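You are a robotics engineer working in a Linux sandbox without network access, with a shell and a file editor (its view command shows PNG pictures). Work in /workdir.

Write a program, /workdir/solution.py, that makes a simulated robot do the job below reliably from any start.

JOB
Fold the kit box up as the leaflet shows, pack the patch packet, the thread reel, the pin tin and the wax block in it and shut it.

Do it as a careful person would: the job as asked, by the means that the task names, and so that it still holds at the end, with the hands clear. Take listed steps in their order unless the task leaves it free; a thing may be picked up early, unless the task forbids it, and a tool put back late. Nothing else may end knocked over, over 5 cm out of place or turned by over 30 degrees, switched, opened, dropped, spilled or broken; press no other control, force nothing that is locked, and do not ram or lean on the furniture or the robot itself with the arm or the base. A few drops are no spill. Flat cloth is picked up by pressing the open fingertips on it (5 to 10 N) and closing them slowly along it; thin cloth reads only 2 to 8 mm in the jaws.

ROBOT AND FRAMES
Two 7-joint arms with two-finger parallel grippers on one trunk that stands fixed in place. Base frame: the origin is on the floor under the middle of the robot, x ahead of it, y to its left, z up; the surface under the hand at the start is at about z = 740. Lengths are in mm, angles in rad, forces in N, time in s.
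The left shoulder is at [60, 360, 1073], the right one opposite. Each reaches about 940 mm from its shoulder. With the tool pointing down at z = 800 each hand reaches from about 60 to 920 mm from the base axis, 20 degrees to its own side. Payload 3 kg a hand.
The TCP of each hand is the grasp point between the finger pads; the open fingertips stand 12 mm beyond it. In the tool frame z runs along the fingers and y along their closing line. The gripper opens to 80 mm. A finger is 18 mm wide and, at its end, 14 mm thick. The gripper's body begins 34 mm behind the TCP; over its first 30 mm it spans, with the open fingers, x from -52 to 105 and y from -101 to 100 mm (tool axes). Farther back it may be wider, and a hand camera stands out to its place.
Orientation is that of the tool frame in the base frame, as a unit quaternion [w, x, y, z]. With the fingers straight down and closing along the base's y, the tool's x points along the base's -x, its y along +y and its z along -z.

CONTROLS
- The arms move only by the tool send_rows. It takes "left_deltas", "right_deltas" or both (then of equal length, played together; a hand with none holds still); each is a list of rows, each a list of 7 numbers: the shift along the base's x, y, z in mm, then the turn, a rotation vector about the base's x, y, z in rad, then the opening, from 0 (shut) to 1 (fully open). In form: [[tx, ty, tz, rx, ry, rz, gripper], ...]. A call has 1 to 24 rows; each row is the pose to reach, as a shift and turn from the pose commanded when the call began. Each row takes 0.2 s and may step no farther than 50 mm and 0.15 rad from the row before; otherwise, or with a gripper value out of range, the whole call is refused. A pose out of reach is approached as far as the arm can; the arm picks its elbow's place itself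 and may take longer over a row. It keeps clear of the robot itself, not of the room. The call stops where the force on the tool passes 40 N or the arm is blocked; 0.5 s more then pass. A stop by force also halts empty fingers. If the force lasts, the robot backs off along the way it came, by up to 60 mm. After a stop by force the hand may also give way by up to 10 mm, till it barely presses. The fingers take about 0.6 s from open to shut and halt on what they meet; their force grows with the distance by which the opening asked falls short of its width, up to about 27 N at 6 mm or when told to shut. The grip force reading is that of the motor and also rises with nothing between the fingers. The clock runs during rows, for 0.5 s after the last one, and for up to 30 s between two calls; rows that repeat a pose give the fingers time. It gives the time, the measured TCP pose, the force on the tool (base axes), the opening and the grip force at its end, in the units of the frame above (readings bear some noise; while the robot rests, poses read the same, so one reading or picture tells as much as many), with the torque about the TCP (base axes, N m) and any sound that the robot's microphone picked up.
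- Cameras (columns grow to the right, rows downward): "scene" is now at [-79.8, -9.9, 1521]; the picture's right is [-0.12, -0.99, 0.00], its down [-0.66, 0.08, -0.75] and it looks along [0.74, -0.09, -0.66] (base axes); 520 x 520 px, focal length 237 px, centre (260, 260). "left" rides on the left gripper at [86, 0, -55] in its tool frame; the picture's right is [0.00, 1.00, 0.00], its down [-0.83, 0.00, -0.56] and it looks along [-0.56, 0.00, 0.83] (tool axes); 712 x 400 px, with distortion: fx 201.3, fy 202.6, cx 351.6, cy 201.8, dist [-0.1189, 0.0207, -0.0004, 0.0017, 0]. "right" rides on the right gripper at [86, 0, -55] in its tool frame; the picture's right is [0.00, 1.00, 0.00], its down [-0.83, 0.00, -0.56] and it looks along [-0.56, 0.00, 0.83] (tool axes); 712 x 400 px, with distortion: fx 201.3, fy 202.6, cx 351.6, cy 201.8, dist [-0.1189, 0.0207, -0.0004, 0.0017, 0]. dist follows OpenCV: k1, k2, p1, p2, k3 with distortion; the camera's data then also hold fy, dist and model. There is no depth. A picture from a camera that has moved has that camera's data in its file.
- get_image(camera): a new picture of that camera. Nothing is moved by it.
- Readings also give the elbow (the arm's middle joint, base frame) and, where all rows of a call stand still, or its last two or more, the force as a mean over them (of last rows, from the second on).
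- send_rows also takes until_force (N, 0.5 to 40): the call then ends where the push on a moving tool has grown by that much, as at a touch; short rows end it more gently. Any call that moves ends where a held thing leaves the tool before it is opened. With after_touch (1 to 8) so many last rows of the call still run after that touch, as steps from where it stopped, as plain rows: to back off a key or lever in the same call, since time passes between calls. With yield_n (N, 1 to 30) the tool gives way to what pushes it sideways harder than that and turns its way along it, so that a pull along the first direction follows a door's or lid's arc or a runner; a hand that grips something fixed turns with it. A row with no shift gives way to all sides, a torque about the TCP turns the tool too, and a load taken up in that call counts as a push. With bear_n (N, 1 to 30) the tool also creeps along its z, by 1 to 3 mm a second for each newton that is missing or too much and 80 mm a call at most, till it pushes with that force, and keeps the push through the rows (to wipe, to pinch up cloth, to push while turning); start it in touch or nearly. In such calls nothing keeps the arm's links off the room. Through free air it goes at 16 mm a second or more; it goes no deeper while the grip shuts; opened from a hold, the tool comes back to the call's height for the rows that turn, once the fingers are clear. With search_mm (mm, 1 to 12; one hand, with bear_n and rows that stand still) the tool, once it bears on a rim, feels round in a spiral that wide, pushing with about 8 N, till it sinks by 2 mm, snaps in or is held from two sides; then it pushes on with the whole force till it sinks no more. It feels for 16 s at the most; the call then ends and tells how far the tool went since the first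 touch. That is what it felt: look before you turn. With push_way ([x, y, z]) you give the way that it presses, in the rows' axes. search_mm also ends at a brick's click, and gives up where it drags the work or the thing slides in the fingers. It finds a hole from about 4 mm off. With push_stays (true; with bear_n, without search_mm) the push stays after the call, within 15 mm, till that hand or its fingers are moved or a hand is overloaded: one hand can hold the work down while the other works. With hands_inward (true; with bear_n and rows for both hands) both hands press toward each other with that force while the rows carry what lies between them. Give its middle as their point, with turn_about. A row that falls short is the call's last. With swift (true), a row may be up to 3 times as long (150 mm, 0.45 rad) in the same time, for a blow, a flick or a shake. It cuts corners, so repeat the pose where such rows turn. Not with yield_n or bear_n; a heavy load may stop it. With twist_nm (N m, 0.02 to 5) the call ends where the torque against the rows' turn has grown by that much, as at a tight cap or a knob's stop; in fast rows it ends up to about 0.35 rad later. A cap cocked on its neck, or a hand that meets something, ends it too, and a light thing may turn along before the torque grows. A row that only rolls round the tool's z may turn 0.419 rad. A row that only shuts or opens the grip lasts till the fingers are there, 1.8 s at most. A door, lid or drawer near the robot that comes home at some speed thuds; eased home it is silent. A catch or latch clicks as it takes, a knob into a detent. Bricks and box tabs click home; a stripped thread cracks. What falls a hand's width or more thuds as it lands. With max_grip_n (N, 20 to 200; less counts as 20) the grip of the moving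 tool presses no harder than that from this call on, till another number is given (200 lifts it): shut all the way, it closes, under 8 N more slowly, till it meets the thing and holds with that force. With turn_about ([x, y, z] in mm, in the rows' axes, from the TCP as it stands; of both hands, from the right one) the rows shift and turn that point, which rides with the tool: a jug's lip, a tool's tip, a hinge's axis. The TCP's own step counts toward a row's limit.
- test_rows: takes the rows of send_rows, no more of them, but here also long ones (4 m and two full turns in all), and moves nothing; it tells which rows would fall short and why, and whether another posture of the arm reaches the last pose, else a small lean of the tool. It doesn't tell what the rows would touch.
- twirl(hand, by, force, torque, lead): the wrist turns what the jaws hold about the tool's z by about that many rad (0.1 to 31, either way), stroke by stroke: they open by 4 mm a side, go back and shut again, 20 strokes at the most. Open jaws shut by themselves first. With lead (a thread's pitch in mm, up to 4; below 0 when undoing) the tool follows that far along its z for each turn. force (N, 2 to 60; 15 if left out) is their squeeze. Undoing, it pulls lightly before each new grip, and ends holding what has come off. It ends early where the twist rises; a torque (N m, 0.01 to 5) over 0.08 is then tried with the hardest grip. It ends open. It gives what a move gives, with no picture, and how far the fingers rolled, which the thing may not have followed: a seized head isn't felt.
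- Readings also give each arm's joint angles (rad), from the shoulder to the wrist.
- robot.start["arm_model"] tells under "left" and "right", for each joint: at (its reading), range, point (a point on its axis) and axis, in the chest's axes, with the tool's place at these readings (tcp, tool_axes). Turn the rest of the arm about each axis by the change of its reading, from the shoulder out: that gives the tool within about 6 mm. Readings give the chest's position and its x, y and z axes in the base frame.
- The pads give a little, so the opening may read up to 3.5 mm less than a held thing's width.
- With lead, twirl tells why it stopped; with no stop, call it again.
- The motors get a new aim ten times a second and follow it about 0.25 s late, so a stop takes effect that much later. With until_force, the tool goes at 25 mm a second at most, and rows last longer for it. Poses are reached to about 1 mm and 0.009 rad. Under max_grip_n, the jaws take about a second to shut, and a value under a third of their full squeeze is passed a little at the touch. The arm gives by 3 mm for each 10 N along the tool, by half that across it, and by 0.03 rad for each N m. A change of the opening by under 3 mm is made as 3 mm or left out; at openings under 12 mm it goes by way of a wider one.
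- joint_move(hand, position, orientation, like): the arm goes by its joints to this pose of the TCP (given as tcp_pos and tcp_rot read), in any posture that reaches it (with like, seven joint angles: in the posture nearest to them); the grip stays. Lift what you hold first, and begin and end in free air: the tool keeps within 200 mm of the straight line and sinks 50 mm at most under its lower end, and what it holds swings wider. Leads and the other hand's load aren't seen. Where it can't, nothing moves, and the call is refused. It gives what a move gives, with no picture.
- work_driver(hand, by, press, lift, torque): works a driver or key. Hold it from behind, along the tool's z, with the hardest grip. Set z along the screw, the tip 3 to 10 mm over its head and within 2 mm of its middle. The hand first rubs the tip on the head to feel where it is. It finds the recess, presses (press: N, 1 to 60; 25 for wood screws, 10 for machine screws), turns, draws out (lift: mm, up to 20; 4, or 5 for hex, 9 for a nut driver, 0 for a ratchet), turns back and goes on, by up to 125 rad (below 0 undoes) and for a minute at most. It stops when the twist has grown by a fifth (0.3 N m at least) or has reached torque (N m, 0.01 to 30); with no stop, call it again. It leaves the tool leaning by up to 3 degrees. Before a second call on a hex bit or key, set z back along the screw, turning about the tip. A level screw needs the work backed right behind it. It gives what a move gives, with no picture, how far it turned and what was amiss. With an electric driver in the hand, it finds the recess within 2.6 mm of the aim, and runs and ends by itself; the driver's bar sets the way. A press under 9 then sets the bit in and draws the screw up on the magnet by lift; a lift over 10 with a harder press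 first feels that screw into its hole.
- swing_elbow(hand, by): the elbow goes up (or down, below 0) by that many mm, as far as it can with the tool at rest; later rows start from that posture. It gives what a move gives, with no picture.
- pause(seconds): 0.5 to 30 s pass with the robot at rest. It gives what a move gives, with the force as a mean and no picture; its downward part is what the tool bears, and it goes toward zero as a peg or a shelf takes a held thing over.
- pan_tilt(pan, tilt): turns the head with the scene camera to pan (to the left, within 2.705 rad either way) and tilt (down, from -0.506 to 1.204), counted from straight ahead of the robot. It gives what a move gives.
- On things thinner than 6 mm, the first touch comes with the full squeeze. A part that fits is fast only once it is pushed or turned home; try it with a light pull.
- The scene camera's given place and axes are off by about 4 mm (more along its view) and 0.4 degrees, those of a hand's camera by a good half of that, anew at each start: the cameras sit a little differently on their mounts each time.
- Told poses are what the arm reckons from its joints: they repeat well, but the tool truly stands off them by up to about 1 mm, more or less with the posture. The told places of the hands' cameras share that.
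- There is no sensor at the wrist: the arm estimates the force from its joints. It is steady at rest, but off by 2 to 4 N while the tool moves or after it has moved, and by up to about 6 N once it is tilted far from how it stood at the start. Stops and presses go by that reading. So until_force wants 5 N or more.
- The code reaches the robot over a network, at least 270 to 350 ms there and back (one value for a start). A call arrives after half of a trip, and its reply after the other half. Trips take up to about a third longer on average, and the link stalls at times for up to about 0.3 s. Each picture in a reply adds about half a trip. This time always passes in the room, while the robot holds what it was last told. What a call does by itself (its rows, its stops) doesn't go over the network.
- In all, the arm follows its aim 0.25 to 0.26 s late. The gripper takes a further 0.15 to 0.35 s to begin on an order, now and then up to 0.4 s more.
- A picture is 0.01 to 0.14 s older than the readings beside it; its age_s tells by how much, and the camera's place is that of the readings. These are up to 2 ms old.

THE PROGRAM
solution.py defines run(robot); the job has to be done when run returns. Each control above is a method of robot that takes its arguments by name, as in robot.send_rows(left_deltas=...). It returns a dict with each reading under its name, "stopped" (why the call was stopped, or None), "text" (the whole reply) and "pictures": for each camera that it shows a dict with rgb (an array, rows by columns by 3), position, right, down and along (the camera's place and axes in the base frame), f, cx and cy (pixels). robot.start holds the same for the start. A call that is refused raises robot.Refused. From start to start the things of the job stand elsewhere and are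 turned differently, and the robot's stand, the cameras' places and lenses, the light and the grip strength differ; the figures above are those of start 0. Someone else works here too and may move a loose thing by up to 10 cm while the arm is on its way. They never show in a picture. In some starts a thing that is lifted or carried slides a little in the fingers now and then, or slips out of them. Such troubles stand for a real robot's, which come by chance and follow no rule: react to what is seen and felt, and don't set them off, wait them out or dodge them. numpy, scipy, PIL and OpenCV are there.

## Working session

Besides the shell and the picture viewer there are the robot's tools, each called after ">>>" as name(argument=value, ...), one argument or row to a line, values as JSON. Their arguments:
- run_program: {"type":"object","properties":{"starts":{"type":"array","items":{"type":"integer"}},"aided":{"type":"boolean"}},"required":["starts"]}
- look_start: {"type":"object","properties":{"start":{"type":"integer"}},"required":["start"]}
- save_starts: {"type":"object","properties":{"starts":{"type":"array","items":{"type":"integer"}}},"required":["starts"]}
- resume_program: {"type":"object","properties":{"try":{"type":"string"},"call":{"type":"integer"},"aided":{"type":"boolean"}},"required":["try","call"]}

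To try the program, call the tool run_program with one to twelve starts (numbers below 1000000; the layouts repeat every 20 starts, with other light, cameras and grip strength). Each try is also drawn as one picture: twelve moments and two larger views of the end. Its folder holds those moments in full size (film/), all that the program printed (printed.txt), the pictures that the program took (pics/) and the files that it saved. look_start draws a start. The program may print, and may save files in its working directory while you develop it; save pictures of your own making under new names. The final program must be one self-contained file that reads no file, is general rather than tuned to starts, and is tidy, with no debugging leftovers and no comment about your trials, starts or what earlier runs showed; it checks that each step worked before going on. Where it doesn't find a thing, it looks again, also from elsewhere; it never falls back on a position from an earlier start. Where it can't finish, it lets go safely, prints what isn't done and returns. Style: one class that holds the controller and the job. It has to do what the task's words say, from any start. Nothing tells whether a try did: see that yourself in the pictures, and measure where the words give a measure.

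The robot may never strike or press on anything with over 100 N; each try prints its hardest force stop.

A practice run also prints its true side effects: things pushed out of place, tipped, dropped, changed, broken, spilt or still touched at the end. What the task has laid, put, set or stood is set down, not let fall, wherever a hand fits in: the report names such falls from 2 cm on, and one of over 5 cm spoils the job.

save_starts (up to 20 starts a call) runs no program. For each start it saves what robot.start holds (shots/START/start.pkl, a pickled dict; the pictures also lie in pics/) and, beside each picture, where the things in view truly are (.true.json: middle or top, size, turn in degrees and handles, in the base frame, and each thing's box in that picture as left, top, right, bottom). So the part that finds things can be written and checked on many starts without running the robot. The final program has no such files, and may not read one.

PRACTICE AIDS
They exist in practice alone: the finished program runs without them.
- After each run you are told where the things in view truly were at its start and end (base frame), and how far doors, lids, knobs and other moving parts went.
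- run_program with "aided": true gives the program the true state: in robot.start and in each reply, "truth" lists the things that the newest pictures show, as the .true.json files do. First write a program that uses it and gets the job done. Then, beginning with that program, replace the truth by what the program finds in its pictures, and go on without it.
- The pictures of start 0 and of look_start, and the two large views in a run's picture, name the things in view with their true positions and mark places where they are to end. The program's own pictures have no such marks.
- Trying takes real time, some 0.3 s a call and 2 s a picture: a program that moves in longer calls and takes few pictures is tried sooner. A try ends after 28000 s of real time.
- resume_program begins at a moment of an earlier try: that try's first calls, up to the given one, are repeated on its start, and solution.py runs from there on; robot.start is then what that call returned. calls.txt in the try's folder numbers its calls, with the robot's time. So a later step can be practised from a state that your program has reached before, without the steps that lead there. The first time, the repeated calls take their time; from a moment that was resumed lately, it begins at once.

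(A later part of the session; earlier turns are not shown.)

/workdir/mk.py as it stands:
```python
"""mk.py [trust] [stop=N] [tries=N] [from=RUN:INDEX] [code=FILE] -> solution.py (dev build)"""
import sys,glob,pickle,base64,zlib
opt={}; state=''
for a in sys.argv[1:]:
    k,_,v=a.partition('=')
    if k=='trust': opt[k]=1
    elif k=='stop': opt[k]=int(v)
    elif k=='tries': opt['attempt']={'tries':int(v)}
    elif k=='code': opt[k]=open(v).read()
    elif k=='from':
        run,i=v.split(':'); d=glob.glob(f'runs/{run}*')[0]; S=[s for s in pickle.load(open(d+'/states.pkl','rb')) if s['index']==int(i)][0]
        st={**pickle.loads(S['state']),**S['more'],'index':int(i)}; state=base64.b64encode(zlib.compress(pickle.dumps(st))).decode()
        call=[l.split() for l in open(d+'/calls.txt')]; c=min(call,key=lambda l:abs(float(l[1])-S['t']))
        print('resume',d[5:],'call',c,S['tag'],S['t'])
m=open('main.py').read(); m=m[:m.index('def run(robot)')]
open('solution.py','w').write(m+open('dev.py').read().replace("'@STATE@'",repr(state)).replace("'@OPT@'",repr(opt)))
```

View /workdir/v/a.png

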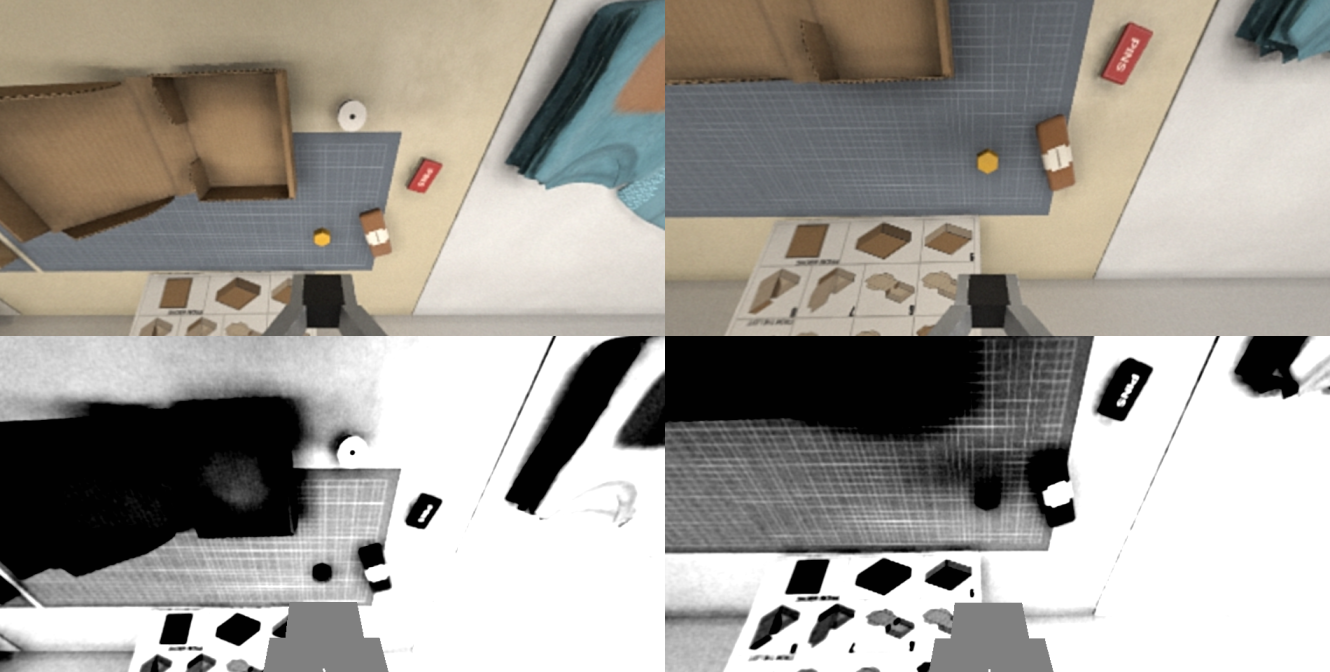

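```bash
cd /workdir && ls && wc -l main.py dev.py mk.py && sed -n 1,420p main.py
```

```text
G
L
blk.py
blk2.py
blk3.py
bundle.py
c1.py
col.py
dev.py
ds.py
eg.py
fake.py
kin.py
m.py
main.py
mk.py
old
ov.py
pics
pv.py
rect.py
runs
shots
solution.py
start0
sw.py
sw2.py
t1.py
ta.py
tv.py
v
world.pkl
 1279 main.py
  167 dev.py
   16 mk.py
 1462 total
"""Fold the kit box, pack the four things in it and shut it.

Box frame: X to the box's right, Y towards its lid, Z up from the table; mm and degrees.
A place is (x, y, yaw) on the table. A hand pose is (x, y, z, azimuth of the hand's camera,
lean towards x, lean towards y, opening); with no lean the fingers point straight down.
"""
import re

import cv2
import numpy as np
from scipy.spatial.transform import Rotation

L, R = 'left', 'right'
OTHER = {L: R, R: L}
SIGN = {L: -1, R: 1}                # side of the box
TABLE = 740.0
SHOULDER = {L: (60, 360, 1073), R: (60, -360, 1073)}
WRIST_MIDDLE = {L: -45, R: 45}      # camera azimuth at mid wrist travel, from the way to the shoulder
WRIST_LENGTH, WRIST_REACH, WRIST_TURN = 330, 770, 150
ELBOW_OUT = (-1.45, 0.87, 1.45, 2.35, -1.08, 1.03)      # joint angles for a hand straight ahead of its shoulder
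TIP, TIP_CORNER, PAD = (0, 0, 12), (-9, 0, 12), (0, 0, 6)
FINGER = 14                         # from the shut pads to a finger's back
HOVER = 105                         # fingertip height that clears the walls
PAD_HEIGHT = 12.5                   # of the pads over a held thing's underside

FRONT_STATION = (490, -135, 180)    # both arms reach the sides and the front wall here
BACK_STATION = (480, 45, 180)       # and the lid here
BENCH = (280, 1000, -480, 560)      # x and y range in which things are looked for

MID = 1.5                           # creases lie in the middle of the card
WALL, SIDE_X, EAR_Y, FLOOR_Y, LID_X, LID_Y, FLAP_Y = 51, 86.5, 78.3, 81.6, 82, 132.6, 286


def cos(degrees):
    return np.cos(np.radians(degrees))


def sin(degrees):
    return np.sin(np.radians(degrees))


def wrap(degrees):
    return (degrees + 180) % 360 - 180


def way(degrees):
    return np.array([cos(degrees), sin(degrees)])


def turn(vector):
    """Rotation matrix of a rotation vector in degrees."""
    return cv2.Rodrigues(np.radians(np.array(vector, float)))[0]


def tool_axes(pose):
    return turn([-pose[5], pose[4], 0]) @ turn([0, 0, pose[3]]) @ np.diag([1.0, -1, -1])


def placed(points, place, height=0):
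    """Points of a thing's own frame, in the base frame."""
    return np.asarray(points, float) @ turn([0, 0, place[2]]).T + (place[0], place[1], TABLE + height)


def local(points, place):
    """Points of the base frame, in a thing's own frame."""
    return (np.asarray(points, float) - (place[0], place[1], TABLE)) @ turn([0, 0, place[2]])


def between(a, b, share):
    """The place that lies so far along from place a to place b."""
    return np.array(a) + share * np.array([b[0] - a[0], b[1] - a[1], wrap(b[2] - a[2])])


def prism(outline, low, high):
    return np.array([(x, y, z) for z in (low, high) for x, y in outline], float)


def cuboid(x0, x1, y0, y1, z0, z1):
    return prism([(x0, y0), (x1, y0), (x1, y1), (x0, y1)], z0, z1)


def ring(radius, corners):
    return [radius * way(90 + 360 * k / corners) for k in range(corners)]


def edge_points(solid, spacing=5):
    """Points along the edges of a prism's two faces."""
    return np.vstack([np.linspace(a, b, int(np.linalg.norm(b - a) / spacing) + 2)
                      for face in np.split(solid, 2) for a, b in zip(face, np.roll(face, 1, axis=0))])


def sample(image, pixels):
    return cv2.remap(image, pixels.astype(np.float32), None, cv2.INTER_LINEAR)


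def hand_solids(opening):
    """The gripper as boxes in the tool frame: body, back block, camera, wrist and fingers."""
    solids = [cuboid(-32, 32, -100, 100, -125, -34), cuboid(-52, 0, -16, 16, -100, -45),
              cuboid(0, 105, -22, 22, -100, -49), cuboid(-60, 60, -70, 70, -300, -125)]
    for s in (1, -1):
        pad = opening / 2
        solids += [cuboid(-9, 9, s * pad, s * (pad + 14), -6, 12),
                   cuboid(-9, 9, s * (pad + 2), s * (pad + 20), -20, -6),
                   cuboid(-9, 9, s * (pad + 6), s * (pad + 26), -34, -20)]
    return solids


def box_panels():
    """Panel name: (parent, point on its crease, crease axis, outline as it lies flat)."""
    def rect(half, y0, y1):
        return [(-half, y0), (half, y0), (half, y1), (-half, y1)]

    panels = {
        'floor': (None, None, None, rect(SIDE_X, -FLOOR_Y, FLOOR_Y)),
        'front wall': ('floor', (0, -FLOOR_Y), (-1, 0), rect(87.5, -LID_Y - 1, -FLOOR_Y)),
        'wall top': ('front wall', (0, -LID_Y), (-1, 0), rect(83, -140.3, -LID_Y)),
        'inner wall': ('wall top', (0, -139.3), (-1, 0), rect(82.5, -188.5, -139.3)),
        'back wall': ('floor', (0, FLOOR_Y), (1, 0), rect(86, FLOOR_Y, LID_Y)),
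        'lid': ('back wall', (0, LID_Y), (1, 0), rect(LID_X, LID_Y, FLAP_Y)),
        'lid flap': ('lid', (0, FLAP_Y), (1, 0), [(-77, FLAP_Y), (77, FLAP_Y), (65, 328), (-65, 328)]),
    }
    side = np.array([(SIDE_X, -EAR_Y), (137.5, -EAR_Y), (137.5, EAR_Y), (SIDE_X, EAR_Y)])
    ear = np.array([(89.3, EAR_Y), (135.7, EAR_Y), (135.7, 118), (125.8, 138), (89.3, 138)])
    wing = np.array([(LID_X, 139), (93, 142), (103, 150), (113, 163), (125, 186), (125, 262.5), (LID_X, 279)])
    for name, s in SIGN.items():
        panels[name + ' side'] = ('floor', (s * SIDE_X, 0), (0, -s), side * (s, 1))
        panels[name + ' front ear'] = (name + ' side', (0, -EAR_Y), (-1, 0), ear * (s, -1))
        panels[name + ' back ear'] = (name + ' side', (0, EAR_Y), (1, 0), ear * (s, 1))
        panels[name + ' lid wing'] = ('lid', (s * LID_X, 0), (0, -s), wing * (s, 1))
    return panels


PANELS = box_panels()

# Panels that are raised by their cut edge: outward way, distance of the crease, length.
EDGES = {'right side': (way(0), SIDE_X, 51.3), 'left side': (way(180), SIDE_X, 51.3),
         'right lid wing': (way(0), LID_X, 43), 'left lid wing': (way(180), LID_X, 43),
         'inner wall': (way(270), LID_Y, 54.9), 'lid flap': (way(90), FLAP_Y, 42)}

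LABEL = [(-13.5, -22), (13.5, -22), (17.5, -12), (17.5, 12), (13.5, 22), (-13.5, 22), (-17.5, 12), (-17.5, -12)]

# looks: convex parts by colour; grips: (hand azimuth, width) in the thing's frame;
# slot: X and Y where it is lowered into the box, and the Y to which it is then slid.
THINGS = {
    'patch packet': dict(
        solid=cuboid(-62.5, 62.5, -23, 23, 0, 20), symmetry=180, slot=(-32, 2, 6),
        looks={'pale': [prism(LABEL, 4, 20)],
               'brown': [cuboid(-61.5, -16, -22, 22, 4, 18), cuboid(16, 61.5, -22, 22, 4, 18)]},
        grips=[(0, 46), (180, 46)]),
    'thread reel': dict(
        solid=prism(ring(20, 18), 0, 28), symmetry=20, slot=(33, 35, 53),
        looks={'pale': [prism(ring(20, 18), 26.5, 28)]},
        grips=[(a, 40) for a in range(0, 360, 20)]),
    'pin tin': dict(
        solid=cuboid(-29, 29, -18, 18, 0, 19), symmetry=180, slot=(33, -18, 2.5),
        looks={'red': [cuboid(-29, 29, -18, 18, 14, 19)]},
        grips=[(0, 36), (180, 36), (90, 58), (270, 58)]),
    'wax block': dict(
        solid=prism(ring(20.8, 6), 0, 18), symmetry=60, slot=(33, -50, -48),
        looks={'yellow': [prism(ring(19.5, 6), 1, 18)]},
        grips=[(a, 36) for a in range(30, 360, 60)]),
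}

# The leaflet leans on a stand; it is known by the three brown figures in its lowest row.
LEAFLET_STAND = np.array([(x, y, z) for y in (-212, 212) for x, z in ((0, 0), (193, 0), (135, 265), (125, 265))], float)
LEAFLET_FIGURES = [np.array([(up * sin(27), y, up * cos(27)) for y, up in figure]) for figure in (
    [(195, 60), (154, 87), (105, 66), (145, 38)],
    [(77, 58), (32, 91), (-28, 67), (-26, 50), (17, 16), (76, 42)],
    [(-93, 14), (-93, 83), (-157, 83), (-157, 14)])]


class KitBoxJob:
    """Drives both arms and does the job. A step that goes wrong raises RuntimeError."""

    def __init__(self, robot):
        self.robot = robot
        self.reply = robot.start
        self.aim = {}                               # commanded pose of each hand
        for hand in (L, R):
            self.aim[hand] = self.measured(hand)
        self.pins = {L: False, R: False}            # whether a hand pins the box
        self.gripped = {L: None, R: None}           # what a hand has in its jaws
        self.mount = {camera: np.zeros(6) for camera in (L, R, 'scene')}
        self.card_colour = {}                       # the card's colour in each camera
        self.box = None                             # place of the box
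        self.fold = dict.fromkeys(PANELS, 0.0)      # angle of each crease
        self.things = {}                            # place of each thing
        self.leaflet = None                         # place of the middle of its foot
        self.bare = None                            # map of the room on the table, in mm
        self.clutter = np.zeros((0, 3))             # points on other things

    # ---- Moving ----

    def wrist_middle(self, hand, position):
        """The azimuth at which the wrist is in the middle of its travel."""
        x, y = np.subtract(SHOULDER[hand][:2], position[:2])
        return np.degrees(np.arctan2(y, x)) % 360 + WRIST_MIDDLE[hand]

    def reaches(self, hand, pose):
        wrist = pose[:3] - WRIST_LENGTH * tool_axes(pose)[:, 2]
        return (np.linalg.norm(wrist - SHOULDER[hand]) < WRIST_REACH
                and abs(pose[3] - self.wrist_middle(hand, pose)) < WRIST_TURN)

    def measured(self, hand):
        w, x, y, z = self.reply[hand + '_tcp_rot']
        axes = Rotation.from_quat([x, y, z, w]).as_matrix()
        position = np.array(self.reply[hand + '_tcp_pos'], float)
        back = -axes[:, 2]
        lean = back[:2] / max(np.hypot(*back[:2]), 1e-9) * np.degrees(np.arccos(np.clip(back[2], -1, 1)))
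        camera = turn([lean[1], -lean[0], 0]) @ axes[:, 0]
        near = self.aim[hand][3] if hand in self.aim else self.wrist_middle(hand, position)
        azimuth = near + wrap(np.degrees(np.arctan2(camera[1], camera[0])) - near)
        return np.array([*position, azimuth, *lean, self.reply[hand + '_width']])

    def force(self, hand):
        return np.array(self.reply[hand + '_contact_force'], float)

    def at(self, hand, x, y, z, azimuth, opening=0, lean=(0, 0), point=TIP, place=None):
        """The pose that puts a point of the tool at x, y, z of a place's frame (by default the box's)."""
        place = self.box if place is None else place
        position = placed((x, y, z), place)
        middle = self.wrist_middle(hand, position)
        pose = np.array([*position, middle + wrap(azimuth + place[2] - middle),
                         *(turn([0, 0, place[2]])[:2, :2] @ lean), opening])
        pose[:3] -= tool_axes(pose) @ point
        return pose

    def changed(self, pose, height=None, rise=0, opening=None):
        pose = pose.copy()
        pose[2] = (pose[2] if height is None else TABLE + TIP[2] + height) + rise
        pose[6] = pose[6] if opening is None else opening
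        return pose

    def move(self, ways, step=40, turn_step=7.4, **options):
        """Take the hands through their lists of poses together; returns what was heard on the way."""
        rows = {}
        for hand, poses in ways.items():
            rows[hand], a = [], self.aim[hand]
            for b in poses:
                d = b - a
                size = max(np.linalg.norm(d[:3]) / step, (abs(d[3]) + np.hypot(d[4], d[5])) / turn_step)
                rows[hand] += list(np.linspace(a, b, max(1, int(np.ceil(size - 1e-6))) + 1)[1:])
                a = b
        count, done, heard = max(map(len, rows.values())), 0, ''
        rows = {hand: (poses + [poses[-1]] * count)[:count] for hand, poses in rows.items()}
        while done < count:
            aims = dict(self.aim)
            self.send({hand: poses[done:done + 24] for hand, poses in rows.items()}, options)
            heard += self.reply.get('heard') or ''
            stop = self.reply['stopped']
            if not stop:
                done += 24
                continue
            self.aim = {hand: np.array([*self.measured(hand)[:6], self.aim[hand][6]]) for hand in (L, R)}
            if 'held thing left' in stop and not any(self.gripped.values()):
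                # Card that slides on between the fingers is no mishap.
                done += min(int(re.search(r'row (\d+)', stop)[1]), count - done - 1)
                rows = {hand: rows.get(hand, [aims[hand]] * count) for hand in (L, R)}
            elif 'until_force' in options and 'held thing left' not in stop:
                break
            else:
                raise RuntimeError(stop)
        return heard

    def send(self, rows, options):
        call = {}
        for hand, poses in rows.items():
            a = self.aim[hand]
            call[hand + '_deltas'] = [
                [*map(float, b[:3] - a[:3]),
                 *map(float, Rotation.from_matrix(tool_axes(b) @ tool_axes(a).T).as_rotvec()),
                 float(np.clip(b[6] / 80, 0, 1))] for b in poses]
        self.reply = self.robot.send_rows(**call, **options)
        self.aim.update({hand: poses[-1].copy() for hand, poses in rows.items()})

    def fly(self, hand, poses, step=40):
        """Move through free air, and make up for it if the arm ends off its aim."""
        self.move({hand: poses}, step)
        for _ in range(2):
            now = self.measured(hand)
            if np.abs(now - poses[-1])[:6].max() < 1.6:
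                return
            self.aim[hand][:6] = now[:6]
            self.move({hand: poses[-1:]}, 20)
        if np.abs(self.measured(hand) - poses[-1])[:6].max() > 6:
            self.aim[hand][:6] = self.measured(hand)[:6]
            raise RuntimeError(f'the {hand} hand falls short of its aim')

    def rise(self, hand, height=HOVER):
        if self.pins[hand]:
            self.pins[hand] = False
            self.move({hand: [self.changed(self.aim[hand], rise=14)]}, 4)
        if self.aim[hand][2] < TABLE + height:
            self.move({hand: [self.changed(self.aim[hand], height)]})

    def travel(self, hand, *poses):
        """Leave the work upwards and go through these poses."""
        self.rise(hand)
        self.fly(hand, list(poses))

    def aside(self, hand, pose):
        """The pose, shifted to the hand's own side."""
        pose = self.changed(pose, 150)
        pose[1] = np.clip(pose[1] + np.sign(SHOULDER[hand][1]) * 180, -470, 470)
        pose[0] = np.clip(pose[0], 460, 520)
        return pose

    def elbow_out(self, hand):
        """How far the elbow is swung from the top to the arm's own side, in degrees."""
        x, y, _ = self.aim[hand][:3] - SHOULDER[hand]
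        elbow = np.subtract(self.reply[hand + '_elbow'], SHOULDER[hand])
        out = np.sign(SHOULDER[hand][1]) * (x * elbow[1] - y * elbow[0]) / np.hypot(x, y)
        return np.degrees(np.arctan2(out, elbow[2]))

    def stand_by(self, hand, pose):
        """Wait beside a pose with the elbow out, which keeps the two wrists apart."""
        pose, side = self.aside(hand, pose), np.sign(SHOULDER[hand][1])
        self.travel(hand, pose)
        if self.elbow_out(hand) < 35:
            x, y, _ = pose[:3] - SHOULDER[hand]
            like = [*ELBOW_OUT, float(side * np.radians(pose[3] - self.wrist_middle(hand, pose)))]
            like[0] -= float(side * np.arctan2(y, x))
            orientation = np.roll(Rotation.from_matrix(tool_axes(pose)).as_quat(), 1)
            self.reply = self.robot.joint_move(hand=hand, position=pose[:3].tolist(),
                                               orientation=orientation.tolist(), like=like)

    def rest(self, hand):
        """Put a hand at its own side, out of the other's way and the head camera's view."""
        pose = self.at(hand, 0, 0, 240, 0, 80, place=(450, np.sign(SHOULDER[hand][1]) * 430, 180))
        if np.abs(pose - self.aim[hand]).max() > 1:
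            self.travel(hand, *([self.aside(hand, self.aim[hand])] if self.aim[hand][2] < pose[2] - 50 else []), pose)

    def set_jaws(self, hand, opening, **options):
        self.move({hand: [self.changed(self.aim[hand], opening=opening)] * 3}, **options)
        return self.reply[hand + '_width']

    def pin(self, hand, x, y, azimuth, opening=0, lean=(0, 0), z=3, force=23):
        """Pin the box to the table with the fingertips."""
        def over(height):
            return self.at(hand, x, y, z + height, azimuth, opening, lean)

        self.stand_by(hand, over(0))
        self.fly(hand, [over(max(55, HOVER - z))])
        self.move({hand: [over(9)]}, 25)
        idle = self.force(hand)[2]
        self.pins[hand] = True
        trial = force / 4
        self.move({hand: [over(height) for height in (6, 4, 2.8, 2, 1.4, 0.8, 0.2, -0.4, -1)]
                   + [over(-trial * share) for share in (0.33, 0.5, 0.75, 1)]})
        depth = np.clip(trial * force / max(self.force(hand)[2] - idle, 1), 3, 12)
        self.move({hand: [over(-depth)]}, 2)
        if self.force(hand)[2] - idle < force / 3:
            raise RuntimeError(f'the {hand} hand does not bear on the box')

    def set_up(self, hand, spot, *pin):
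        """Bring a hand over its spot (x, y, azimuth), pin the box with the other and look at it."""
        other = OTHER[hand]
        for _ in range(3):
            self.rise(hand)
            self.travel(other, self.aside(other, self.aim[other]))
            over = self.at(hand, *spot[:2], 130, spot[2])
            self.travel(hand, over)
            if self.elbow_out(hand) < 22:
                self.stand_by(hand, over)
                self.fly(hand, [over])
            before = self.box
            self.look(hand)
            if np.abs(self.box - before).max() < 15:
                before = self.box
                self.pin(other, *pin)
                view = self.look(hand)
                if np.abs(self.box - before).max() < 8:
                    return view
        raise RuntimeError('the box does not lie still')

    # ---- Seeing ----

    def picture(self, camera):
        return self.robot.get_image(camera=camera)['pictures'][camera]

    def view(self, camera):
        """A new picture, undistorted, as maps of how well each pixel fits each colour (1 at best)."""
        picture = self.picture(camera)
        focal, size = (355, (780, 780)) if camera == 'scene' else (300, (1100, 620))
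        given = np.array([[picture['f'], 0, picture['cx'] - 0.5],
                          [0, picture.get('fy', picture['f']), picture['cy'] - 0.5], [0, 0, 1]])
        lens = np.array([[focal, 0, size[0] / 2], [0, focal, size[1] / 2], [0, 0, 1]])
        maps = cv2.initUndistortRectifyMap(given, np.array(picture.get('dist', np.zeros(5)), float), None,
                                           lens, size, cv2.CV_32FC1)
        rgb = cv2.GaussianBlur(np.asarray(picture['rgb'], np.float32), (0, 0), 0.6)
        rgb = cv2.remap(rgb, *maps, cv2.INTER_LINEAR, borderValue=(-1e6,) * 3)
        view = self.mounted(dict(lens=lens, seen=(rgb[..., 0] >= 0).astype(np.uint8), told=(
            np.array(picture['position']), np.array([picture['right'], picture['down'], picture['along']]))),
            self.mount[camera])
        view['seen'] &= 1 - self.outline(view, self.hands_in_view(camera), grow=4)
        r, g, b = np.log(np.maximum(rgb, 0) + 4).transpose(2, 0, 1)
        colour = np.dstack([r - g, g - b, g])
        if camera not in self.card_colour:
            self.card_colour[camera] = self.card_sample(view, colour)
        red, yellow, light = (colour - self.card_colour[camera].astype(np.float32)).transpose(2, 0, 1)
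        table = np.minimum(1.7 - np.hypot(red + 0.12, yellow + 0.125) / 0.035, (light + 0.4) / 0.2)
        mat = np.minimum(1.7 - np.hypot(red + 0.235, yellow + 0.335) / 0.05, (0.2 - light) / 0.1)
        fits = {'card': (red + yellow + 0.12) / 0.1,
                'brown': np.minimum((red + 0.01) / 0.08, (0.25 - np.abs(yellow - red + 0.1)) / 0.08),
                'red': np.minimum((red - yellow - 0.35) / 0.25, (red - 0.1) / 0.1),
                'yellow': np.minimum((yellow - 0.27) / 0.2, (yellow - red - 0.15) / 0.15),
                'pale': (light - yellow - 0.42) / 0.22,
                'cloth': (-0.42 - red) / 0.1,
                'bare': np.maximum(table, mat)}
        view.update({name: np.clip(fit, -4, 1) * view['seen'] for name, fit in fits.items()}, light=light)
        return view

    def mounted(self, view, error):
        """The view from a camera that sits off its told place by this shift and turn."""
        position, axes = view['told']
        return {**view, 'position': position + error[:3] @ axes, 'matrix': view['lens'] @ turn(error[3:]) @ axes}

    def hands_in_view(self, camera):
        solids = []
        for hand in (L, R):
```

```bash
cd /workdir && sed -n 420,850p main.py
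```

```text
        for hand in (L, R):
            pose = self.measured(hand)
            parts = hand_solids(pose[6])
            if hand == camera:
                parts = [cuboid(-22, 22, -98, 98, -60, -34)] + parts[4:]
            solids += [edge_points(part, 12) @ tool_axes(pose).T + pose[:3] for part in parts]
        return solids

    def card_sample(self, view, colour):
        """The card's colour: read off the box, or before that is found, judged from the table's."""
        if self.box is None:
            table = self.outline(view, [placed(cuboid(350, 900, -400, 300, 0, 0), (0, 0, 0))])
            samples = colour[table & view['seen'] > 0]
            warmth = samples[:, 0] + samples[:, 1]
            low, high = np.percentile(warmth, (5, 95))
            return np.median(samples[np.abs(warmth - 0.58 * high - 0.42 * low) < 0.08], axis=0) + (0.12, 0.125, -0.22)
        card = self.outline(view, self.box_solids()) & view['seen'] > 0
        if card.sum() < 500:
            raise RuntimeError('the box is not in view')
        return np.median(colour[card], axis=0)

    def project(self, view, points):
        """Pixels of base frame points, and whether they lie in front of the camera."""
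        points = (points - view['position']) @ view['matrix'].T
        return points[..., :2] / np.maximum(points[..., 2:], 8), points[..., 2] > 8

    def outline(self, view, solids, grow=0):
        """Mask of the pixels that these convex solids cover."""
        mask = np.zeros(view['seen'].shape, np.uint8)
        for solid in solids:
            pixels, ahead = self.project(view, solid)
            if ahead.sum() > 2:
                cv2.fillConvexPoly(mask, cv2.convexHull(np.round(16 * pixels[ahead]).astype(np.int32)), 1, shift=4)
        return cv2.dilate(mask, np.ones((2 * grow + 1,) * 2, np.uint8)) if grow else mask

    def rim(self, view, solids, outer=True):
        """Points on the rims of convex solids, as blends of their corners, with normals in the picture."""
        corners = np.vstack(solids)
        pixels, ahead = self.project(view, corners)
        blends, normals, first = [np.zeros((0, len(corners)))], [np.zeros((0, 2))], 0
        for solid in solids:
            own = np.arange(first, first + len(solid))
            first += len(solid)
            if not ahead[own].all():
                continue
            hull = own[cv2.convexHull(pixels[own].astype(np.float32), returnPoints=False)[:, 0]]
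            for a, b in zip(hull, np.roll(hull, -1)):
                count, (du, dv) = int(np.linalg.norm(corners[a] - corners[b]) / 3.4), pixels[b] - pixels[a]
                if count and np.hypot(du, dv) > 2:
                    blend = np.zeros((count, len(corners)))
                    blend[:, a] = (np.arange(count) + 0.5) / count
                    blend[:, b] = 1 - blend[:, a]
                    blends.append(blend)
                    normals.append(np.tile(np.array([dv, -du]) / np.hypot(du, dv), (count, 1)))
        blends, normals = np.vstack(blends), np.vstack(normals)
        if not len(blends):
            return blends, normals
        across = self.project(view, blends @ corners)[0][:, None] + normals[:, None] * [[-5], [0], [2.5], [5]]
        keep = sample(view['seen'], across).min(axis=1) > 0
        if outer:
            keep &= sample(self.outline(view, solids), across[:, 2:]).max(axis=1) == 0
        return blends[keep], normals[keep]

    def edges(self, image, pixels, normals, reach):
        """For each pixel, how far along its normal the image drops most, and by how much."""
        offsets = np.arange(-reach - 2, reach + 2.1, 0.5)
        lines = pixels[:, None] + normals[:, None] * offsets[:, None]
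        profile = sum(sample(image, lines + k * normals[:, None, ::-1] * (1, -1)) for k in (-1.5, 0, 1.5)) / 3
        drop, offsets = profile[:, :-6] - profile[:, 6:], offsets[3:-3]
        best = np.clip((np.minimum(drop, 2 + drop / 10) * (1 - 0.4 * (offsets / reach) ** 2)).argmax(axis=1),
                       1, len(offsets) - 2)
        a, b, c = (drop[np.arange(len(best)), best + k] for k in (-1, 0, 1))
        return offsets[best] + np.clip((a - c) / np.minimum(a - 2 * b + c, -1e-6), -2, 2) / 4, b

    def fit(self, model, values, spread, reach=14):
        """Adjust values till the model's rims lie on edges. The model gives (view, colour, solids) triples.

        Returns the values and the share of the rims that has an edge under it.
        """
        first = np.array(values, float)
        values, share = first.copy(), 0.0
        for reach in np.geomspace(reach, 3, 7):
            rows, misses, hits = [np.diag(1 / np.array(spread, float))], [(first - values) / spread], []
            nudged = [model(values + step) for step in 0.05 * np.eye(len(values))]
            for k, (view, colour, solids) in enumerate(model(values)):
                blends, normals = self.rim(view, solids)
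                if not len(blends):
                    continue
                pixels = self.project(view, blends @ np.vstack(solids))[0]
                offsets, drops = self.edges(view[colour], pixels, normals, reach)
                slopes = [((self.project(parts[k][0], blends @ np.vstack(parts[k][2]))[0] - pixels) * normals).sum(1)
                          for parts in nudged]
                weights = 0.5 * np.clip(drops, 0, 1) / np.sqrt(1 + (3 * offsets / reach) ** 2)
                rows.append(np.array(slopes).T / 0.05 * weights[:, None])
                misses.append(offsets * weights)
                hits += list((np.abs(offsets) < 2) & (drops > 0.5))
            values += np.linalg.lstsq(np.vstack(rows), np.concatenate(misses), rcond=None)[0]
            share = np.sum(hits) / max(len(hits), 16)
        return values, share

    def best_cover(self, view, solids, place, span):
        """The place, within this span of the given one, where the solids cover most card."""
        card = np.maximum(view['card'], -1)

        def cover(place):
            mask = self.outline(view, [placed(solid, place) for solid in solids])
            return cv2.mean(card, mask)[0] * cv2.countNonZero(mask)

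        for steps in ((30, 30, 10), (10, 10, 3)):
            x, y, yaw = (step * np.arange(-(half // step), half // step + 1) for half, step in zip(span, steps))
            place = max(place + np.array(np.meshgrid(x, y, yaw)).reshape(3, -1).T, key=cover)
            span = (20, 20, 6)
        return place

    def top_view(self, view, colour, area, height, cell):
        """A colour's map over the area (x0, x1, y0, y1) at this height; rows go along y."""
        x, y = np.meshgrid(np.arange(*area[:2], cell), np.arange(*area[2:], cell))
        pixels, ahead = self.project(view, np.dstack([x, y, np.full(x.shape, TABLE + height)]))
        return np.maximum(sample(view[colour], pixels), -1) * ahead

    def search(self, view, looks, area, yaws, cell):
        """The place in the area where a thing's top matches best, and how well (1 at best)."""
        corners = np.vstack(sum(looks.values(), []))
        maps = {colour: self.top_view(view, colour, area, corners[:, 2].max(), cell) for colour in looks}
        rim = round(10 / cell)
        half = int(np.hypot(corners[:, 0], corners[:, 1]).max() / cell) + rim + 1
        best = (None, -9)
        for yaw in yaws:
            matches = []
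            for colour, solids in looks.items():
                inner = np.zeros((2 * half + 1,) * 2, np.uint8)
                for solid in solids:
                    pixels = np.round(placed(solid, (0, 0, yaw))[:, :2] / cell + half).astype(np.int32)
                    cv2.fillConvexPoly(inner, cv2.convexHull(pixels), 1)
                outer = cv2.dilate(inner, np.ones((2 * rim + 1,) * 2, np.uint8)) - inner
                matches.append(cv2.filter2D(maps[colour], -1, (inner / inner.sum() - outer / outer.sum()) / 2,
                                            borderType=cv2.BORDER_CONSTANT))
            match = (np.min(matches, axis=0) + np.mean(matches, axis=0)) / 2
            row, column = np.unravel_index(match.argmax(), match.shape)
            if match.max() > best[1]:
                best = (np.array([area[0] + column * cell, area[2] + row * cell, yaw], float), match.max())
        return best

    # ---- Seeing the box ----

    def panels(self, **angles):
        """The panels in the box frame, folded as far as is known."""
        fold = {**self.fold, **angles}
        frames, solids = {}, []
        for name, (parent, point, axis, outline) in PANELS.items():
            rotation, shift = frames.get(parent, (np.eye(3), np.array([0, 0, MID])))
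            if parent:
                bend, point = turn(np.array([*axis, 0]) * fold[name]), np.array([*point, 0])
                rotation, shift = rotation @ bend, shift + rotation @ (point - bend @ point)
            frames[name] = rotation, shift
            solids.append(prism(outline, -1.2, 1.2) @ rotation.T + shift)
        return solids

    def box_solids(self, place=None, **angles):
        return [placed(panel, self.box if place is None else place) for panel in self.panels(**angles)]

    def fit_box(self, view, place, reach=20):
        """Fit the box's place to the picture; tells whether it fits well."""
        panels = self.panels()
        place, share = self.fit(lambda place: [(view, 'card', [placed(panel, place) for panel in panels])],
                                place, (10, 10, 4), reach)
        if share > 0.55:
            self.box = place
        return share > 0.55

    def look(self, camera):
        """Find the box anew; if it is not where it was, search round about."""
        view = self.view(camera)
        if not self.fit_box(view, self.box):
            if not self.fit_box(view, self.best_cover(view, self.panels(), self.box, (120, 120, 30))):
                raise RuntimeError('the box is not seen clearly')
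        return view

    def angle(self, view, panel, low, high):
        """The angle within these bounds at which the panel's edges show best."""
        still = self.box_solids(**{panel: low - 1})

        def showing(angle):
            total = 0.0
            for solid, before in zip(self.box_solids(**{panel: angle}), still):
                blends, normals = self.rim(view, [solid], outer=False) if np.any(solid != before) else ([], [])
                if len(blends):
                    across = self.project(view, blends @ solid)[0][:, None] + normals[:, None] * [[-1.5], [1.5]]
                    card = np.clip(-np.diff(sample(view['card'], across))[:, 0], 0, 1)
                    light = np.clip(np.diff(sample(view['light'], across))[:, 0] / 0.2, -1, 1)
                    edge = np.unique(normals, axis=0, return_inverse=True)[1].ravel()
                    total += card.sum() + np.abs(np.bincount(edge, light)).sum()
            return total

        best = max(np.arange(low, high + 1, 2.0), key=showing)
        self.fold[panel] = max(best + np.arange(-1.5, 2, 0.5), key=showing)
        return self.fold[panel]

    def check(self, camera, panel, expected, scan, good):
        """Look whether a panel has come to stand at a good angle."""
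        self.fold[panel] = expected
        view = self.view(camera)
        self.fit_box(view, self.box)
        angle = self.angle(view, panel, *scan)
        if not good[0] <= angle <= good[1]:
            raise RuntimeError(f'the {panel} stands at {angle:.0f} degrees')

    def find_box(self):
        """Find the flat box with the head's camera."""
        for hand in (L, R):
            self.rest(hand)
        self.box = None
        self.card_colour.clear()
        view = self.view('scene')
        place, _ = self.search(view, {'card': self.panels()}, (200, 1000, -640, 400), range(0, 360, 4), 6)
        if not self.fit_box(view, place, 8):
            self.robot.pan_tilt(pan=float(np.arctan2(place[1], place[0])), tilt=0.9)
            raise RuntimeError('the box is not seen')

    def calibrate(self, hand):
        """Find how a hand's camera sits on its mount, from views of the box from three sides."""
        self.rest(OTHER[hand])
        shoulder = np.array(SHOULDER[hand][:2])
        reach = self.box[:2] - shoulder
        spot = shoulder + reach * min(1, 660 / np.linalg.norm(reach))
        views = []
        for azimuth in self.wrist_middle(hand, spot) + np.sign(WRIST_MIDDLE[hand]) * np.array([-90, 0, 90]):
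            self.travel(hand, self.at(hand, 0, 0, 150, azimuth, place=(*spot, 0)))
            views.append(self.look(hand))
        panels = self.panels()

        def model(values):
            solids = [placed(panel, values[6:]) for panel in panels]
            return [(self.mounted(view, values[:6]), 'card', solids) for view in views]

        values, share = self.fit(model, [*self.mount[hand], *self.box], (4, 4, 4, 0.4, 0.4, 0.4, 20, 20, 5), 24)
        if share < 0.75:
            raise RuntimeError('the views of the box do not agree')
        self.mount[hand], self.box = values[:6], values[6:]

    # ---- Seeing the things ----

    def without(self, view, solids, colours, value=-1):
        """The view with these solids painted over in the colours' maps."""
        hidden = self.outline(view, solids, grow=2) > 0
        return {**view, **{colour: np.where(hidden, np.float32(value), view[colour]) for colour in colours}}

    def leaflet_solids(self):
        return [] if self.leaflet is None else [placed(LEAFLET_STAND, self.leaflet)]

    def find_leaflet(self, views):
        views = [self.without(view, self.box_solids(), ['card'], 0) for view in views]
        place = self.best_cover(views[-1], LEAFLET_FIGURES, np.array([820, -200, 0]), (120, 270, 0))
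        place, share = self.fit(lambda place: [(view, 'card', [placed(figure, place) for figure in LEAFLET_FIGURES])
                                               for view in views], place, (10, 10, 2), 9)
        self.leaflet = place if share > 0.35 else None

    def fit_thing(self, view, name, place, height=0):
        looks = THINGS[name]['looks']
        return self.fit(lambda place: [(view, colour, [placed(solid, place, height) for solid in solids])
                                       for colour, solids in looks.items()], place, (8, 8, 15), 9)

    def find_thing(self, views, name, area):
        """Look for a thing within the area; notes its place and tells whether it was seen."""
        thing = THINGS[name]
        others = [placed(THINGS[other]['solid'], place) for other, place in self.things.items()
                  if other != name and THINGS[other]['looks'].keys() > thing['looks'].keys()]
        found = []
        for view in views:
            view = self.without(view, others + self.leaflet_solids(), thing['looks'])
            found.append((*self.search(view, thing['looks'], area, range(0, thing['symmetry'], 12), 3), view))
        place, match, view = max(found, key=lambda result: result[1])
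        height = 2 * MID if self.in_box(place) else 0
        place, share = max((self.fit_thing(view, name, place + (0, 0, yaw), height) for yaw in (0, -20, 20)),
                           key=lambda result: result[1])
        seen = match > 0.3 and share > 0.4
        if seen:
            self.things[name] = place
        return seen

    def in_box(self, place):
        return bool(np.all(np.abs(local((*place[:2], 0), self.box)[:2]) < (73, 64)))

    def survey(self, names):
        """Find the leaflet, the room on the table and these things with the left hand's camera."""
        self.rest(R)
        views, missing = [], list(names)
        for name in names:
            self.things.pop(name, None)
        for place in ((470, 170, 180), (640, 170, 180), (560, -20, 160), (560, 330, 200), (560, 120, 90)):
            self.rise(L, 160)
            self.fly(L, [self.at(L, 0, 0, 290, 0, place=place)])
            views.append(self.view(L))
            if len(views) >= 2:
                if self.leaflet is None:
                    self.find_leaflet(views)
                self.map_table(views)
                missing = [name for name in missing if not self.find_thing(views, name, BENCH)]
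                if not missing:
                    return
        raise RuntimeError(f'the {missing[0]} is not seen')

    def map_table(self, views):
        """Note where the table is bare and where cloth lies on it."""
        bare, cloth = (np.max([cv2.medianBlur(self.top_view(view, colour, BENCH, height, 5), 5) for view in views], 0)
                       for colour, height in (('bare', 0), ('cloth', 30)))
        bare = cv2.morphologyEx((bare > 0).astype(np.uint8), cv2.MORPH_CLOSE, np.ones((15, 15), np.uint8))
        self.bare = 5 * cv2.distanceTransform(np.pad(bare[1:-1, 1:-1], 1), cv2.DIST_L2, 3)
        rows, columns = np.nonzero(cv2.morphologyEx((cloth > 0).astype(np.uint8), cv2.MORPH_OPEN,
                                                    np.ones((8, 8), np.uint8))[::2, ::2])
        self.clutter = np.array([(BENCH[0] + 10 * x, BENCH[2] + 10 * y, TABLE + z)
                                 for y, x in zip(rows, columns) for z in (20, 60)]).reshape(-1, 3)

    # ---- Handling the things ----

    def obstacles(self, name):
        """Points on all that the hand must keep off when it handles this thing."""
        solids = self.box_solids() + [placed(THINGS[other]['solid'], place)
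                                      for other, place in self.things.items() if other != name]
        points = [edge_points(solid) for solid in solids] + [self.clutter]
        for wedge in self.leaflet_solids():
            points += [edge_points(wedge, 8), np.linspace(np.linspace(wedge[0], wedge[3], 25),
                                                          np.linspace(wedge[4], wedge[7], 25), 30).reshape(-1, 3)]
        points = np.vstack(points)
        return points[points[:, 2] > TABLE + 4.5]

    def clearance(self, pose, points):
        """How near the gripper at this pose comes to the points; 25 counts as far."""
        points = (points[np.linalg.norm(points[:, :2] - pose[:2], axis=1) < 260] - pose[:3]) @ tool_axes(pose)
        gaps = [np.linalg.norm(np.maximum(np.maximum(solid.min(0) - points, points - solid.max(0)), 0), axis=1)
                for solid in hand_solids(pose[6])]
        return np.min(gaps, initial=25)

    def gripping(self, place, grip, height=0, opening=None):
        """The left hand's pose for a grip (azimuth, width, lean, play) on a thing at this place."""
        azimuth, width, lean, play = grip
        return self.at(L, 0, 0, PAD_HEIGHT + height, azimuth, width + 2 * play if opening is None else opening,
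                       lean * way(azimuth), PAD, place)

    def choose_grip(self, name, place, upright, points=None):
        """The best grip on a thing, or None. An upright one, across its narrow way, fits into the box."""
        points = self.obstacles(name) if points is None else points
        grips = THINGS[name]['grips']
        best = (-np.inf, None)
        for azimuth, width in grips:
            for lean in (0,) if upright else (0, -15, 15, -30, -42):
                for play in (9, 4):
                    grip = (azimuth, width, lean, play)
                    pose = self.gripping(place, grip)
                    if (upright and width > grips[0][1]) or not self.reaches(L, pose):
                        continue
                    room = self.clearance(pose, points)
                    merit = room + play - abs(lean) / 4 - abs(pose[3] - self.wrist_middle(L, pose)) / 40 - width / 10
                    if room > (4 if upright else 2) and merit > best[0]:
                        best = (merit, grip)
        return best[1]

    def pick(self, name, upright):
        """Take a thing with the left hand and lift it a little; returns the grip."""
        for _ in range(4):
            before = self.things[name]
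            grip = self.choose_grip(name, before, upright)
            if grip is None:
                raise RuntimeError(f'the hand finds no room at the {name}')
            self.rise(L, 130)
            over = self.gripping(before, grip, 85)
            self.fly(L, [self.changed(over, rise=max(0, self.aim[L][2] - over[2]) / 2), over])
            area = (before[0] - 190, before[0] + 190, before[1] - 190, before[1] + 190)
            if not self.find_thing([self.view(L)], name, area):
                self.survey([name])
            place = self.things[name]
            symmetry = THINGS[name]['symmetry']
            place[2] = before[2] + (place[2] - before[2] + symmetry / 2) % symmetry - symmetry / 2
            if np.abs(place - before).max() > 12:
                continue
            self.fly(L, [self.gripping(place, grip, 40 if self.in_box(place) else 28)], 25)
            near, share = self.fit_thing(self.view(L), name, place)
            if share > 0.4 and np.abs(near - place)[:2].max() < 5:
                break
        else:
            raise RuntimeError(f'the {name} does not lie still')
        floor = 2 * MID if self.in_box(place) else 0
        self.move({L: [self.gripping(place, grip, floor)]}, 5, until_force=10)
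        if self.reply['stopped']:
            raise RuntimeError(f'the fingers meet something at the {name}')
        self.gripped[L] = name
        self.set_jaws(L, 0, max_grip_n=20)
        self.check_grip(grip)
        self.move({L: [self.gripping(place, grip, 58 if floor else 34, 0)]}, 12)
        self.check_grip(grip)
        return grip

    def check_grip(self, grip):
        if not -6 < self.reply['left_width'] - grip[1] < 4:
            raise RuntimeError(f'the {self.gripped[L]} is not in the fingers')

    def set_down(self, place, grip, floor=0, slide_to=None):
        """Lower the held thing till it stands, let go and rise."""
        self.check_grip(grip)
        self.move({L: [self.gripping(place, grip, floor + 1, 0)]}, 4, until_force=8)
        self.check_grip(grip)
        height = self.aim[L][2] - self.gripping(place, grip, floor)[2]
        if height > 14:
            raise RuntimeError(f'the {self.gripped[L]} meets something on its way down')
        if slide_to is not None:
            place = slide_to
            self.move({L: [self.gripping(place, grip, floor + height + 0.5, 0)]}, 4, until_force=8)
        self.things[self.gripped[L]] = np.array(place, float)
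        self.move({L: [self.changed(self.aim[L], rise=-1.5)]})
        self.set_jaws(L, grip[1] + 6)
        self.gripped[L] = None
        self.move({L: [self.changed(self.aim[L], rise=55)]}, 12)

    def in_the_way(self, points):
        """Whether any of these points lies where the box or the fingers at work on it will go."""
        blank, margin = (-138, 138, -191, 328), 14
        zones = [(between(self.box, FRONT_STATION, share), blank) for share in np.linspace(0, 1, 14)]
        zones += [(self.box, (0, 185, -65, 65)), (FRONT_STATION, (-195, 195, -150, 65)),
                  (FRONT_STATION, (-5, 40, -285, 0)), (BACK_STATION, (-130, 130, -130, 390))]
        for place, (x0, x1, y0, y1) in zones:
            x, y, _ = local(points, place).T
            if np.any((x > x0 - margin) & (x < x1 + margin) & (y > y0 - margin) & (y < y1 + margin)):
                return True
        return False

    def parking(self, name, grip):
        """A place near by for the thing, out of the way and easy to take it from."""
        start, points = self.things[name], self.obstacles(name)
        rim = edge_points(THINGS[name]['solid'], 15)
        spots = [(x, y) for x in range(380, 781, 20) for y in range(0, 481, 20)]
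        spots.sort(key=lambda spot: np.hypot(*(spot - start[:2])))
```

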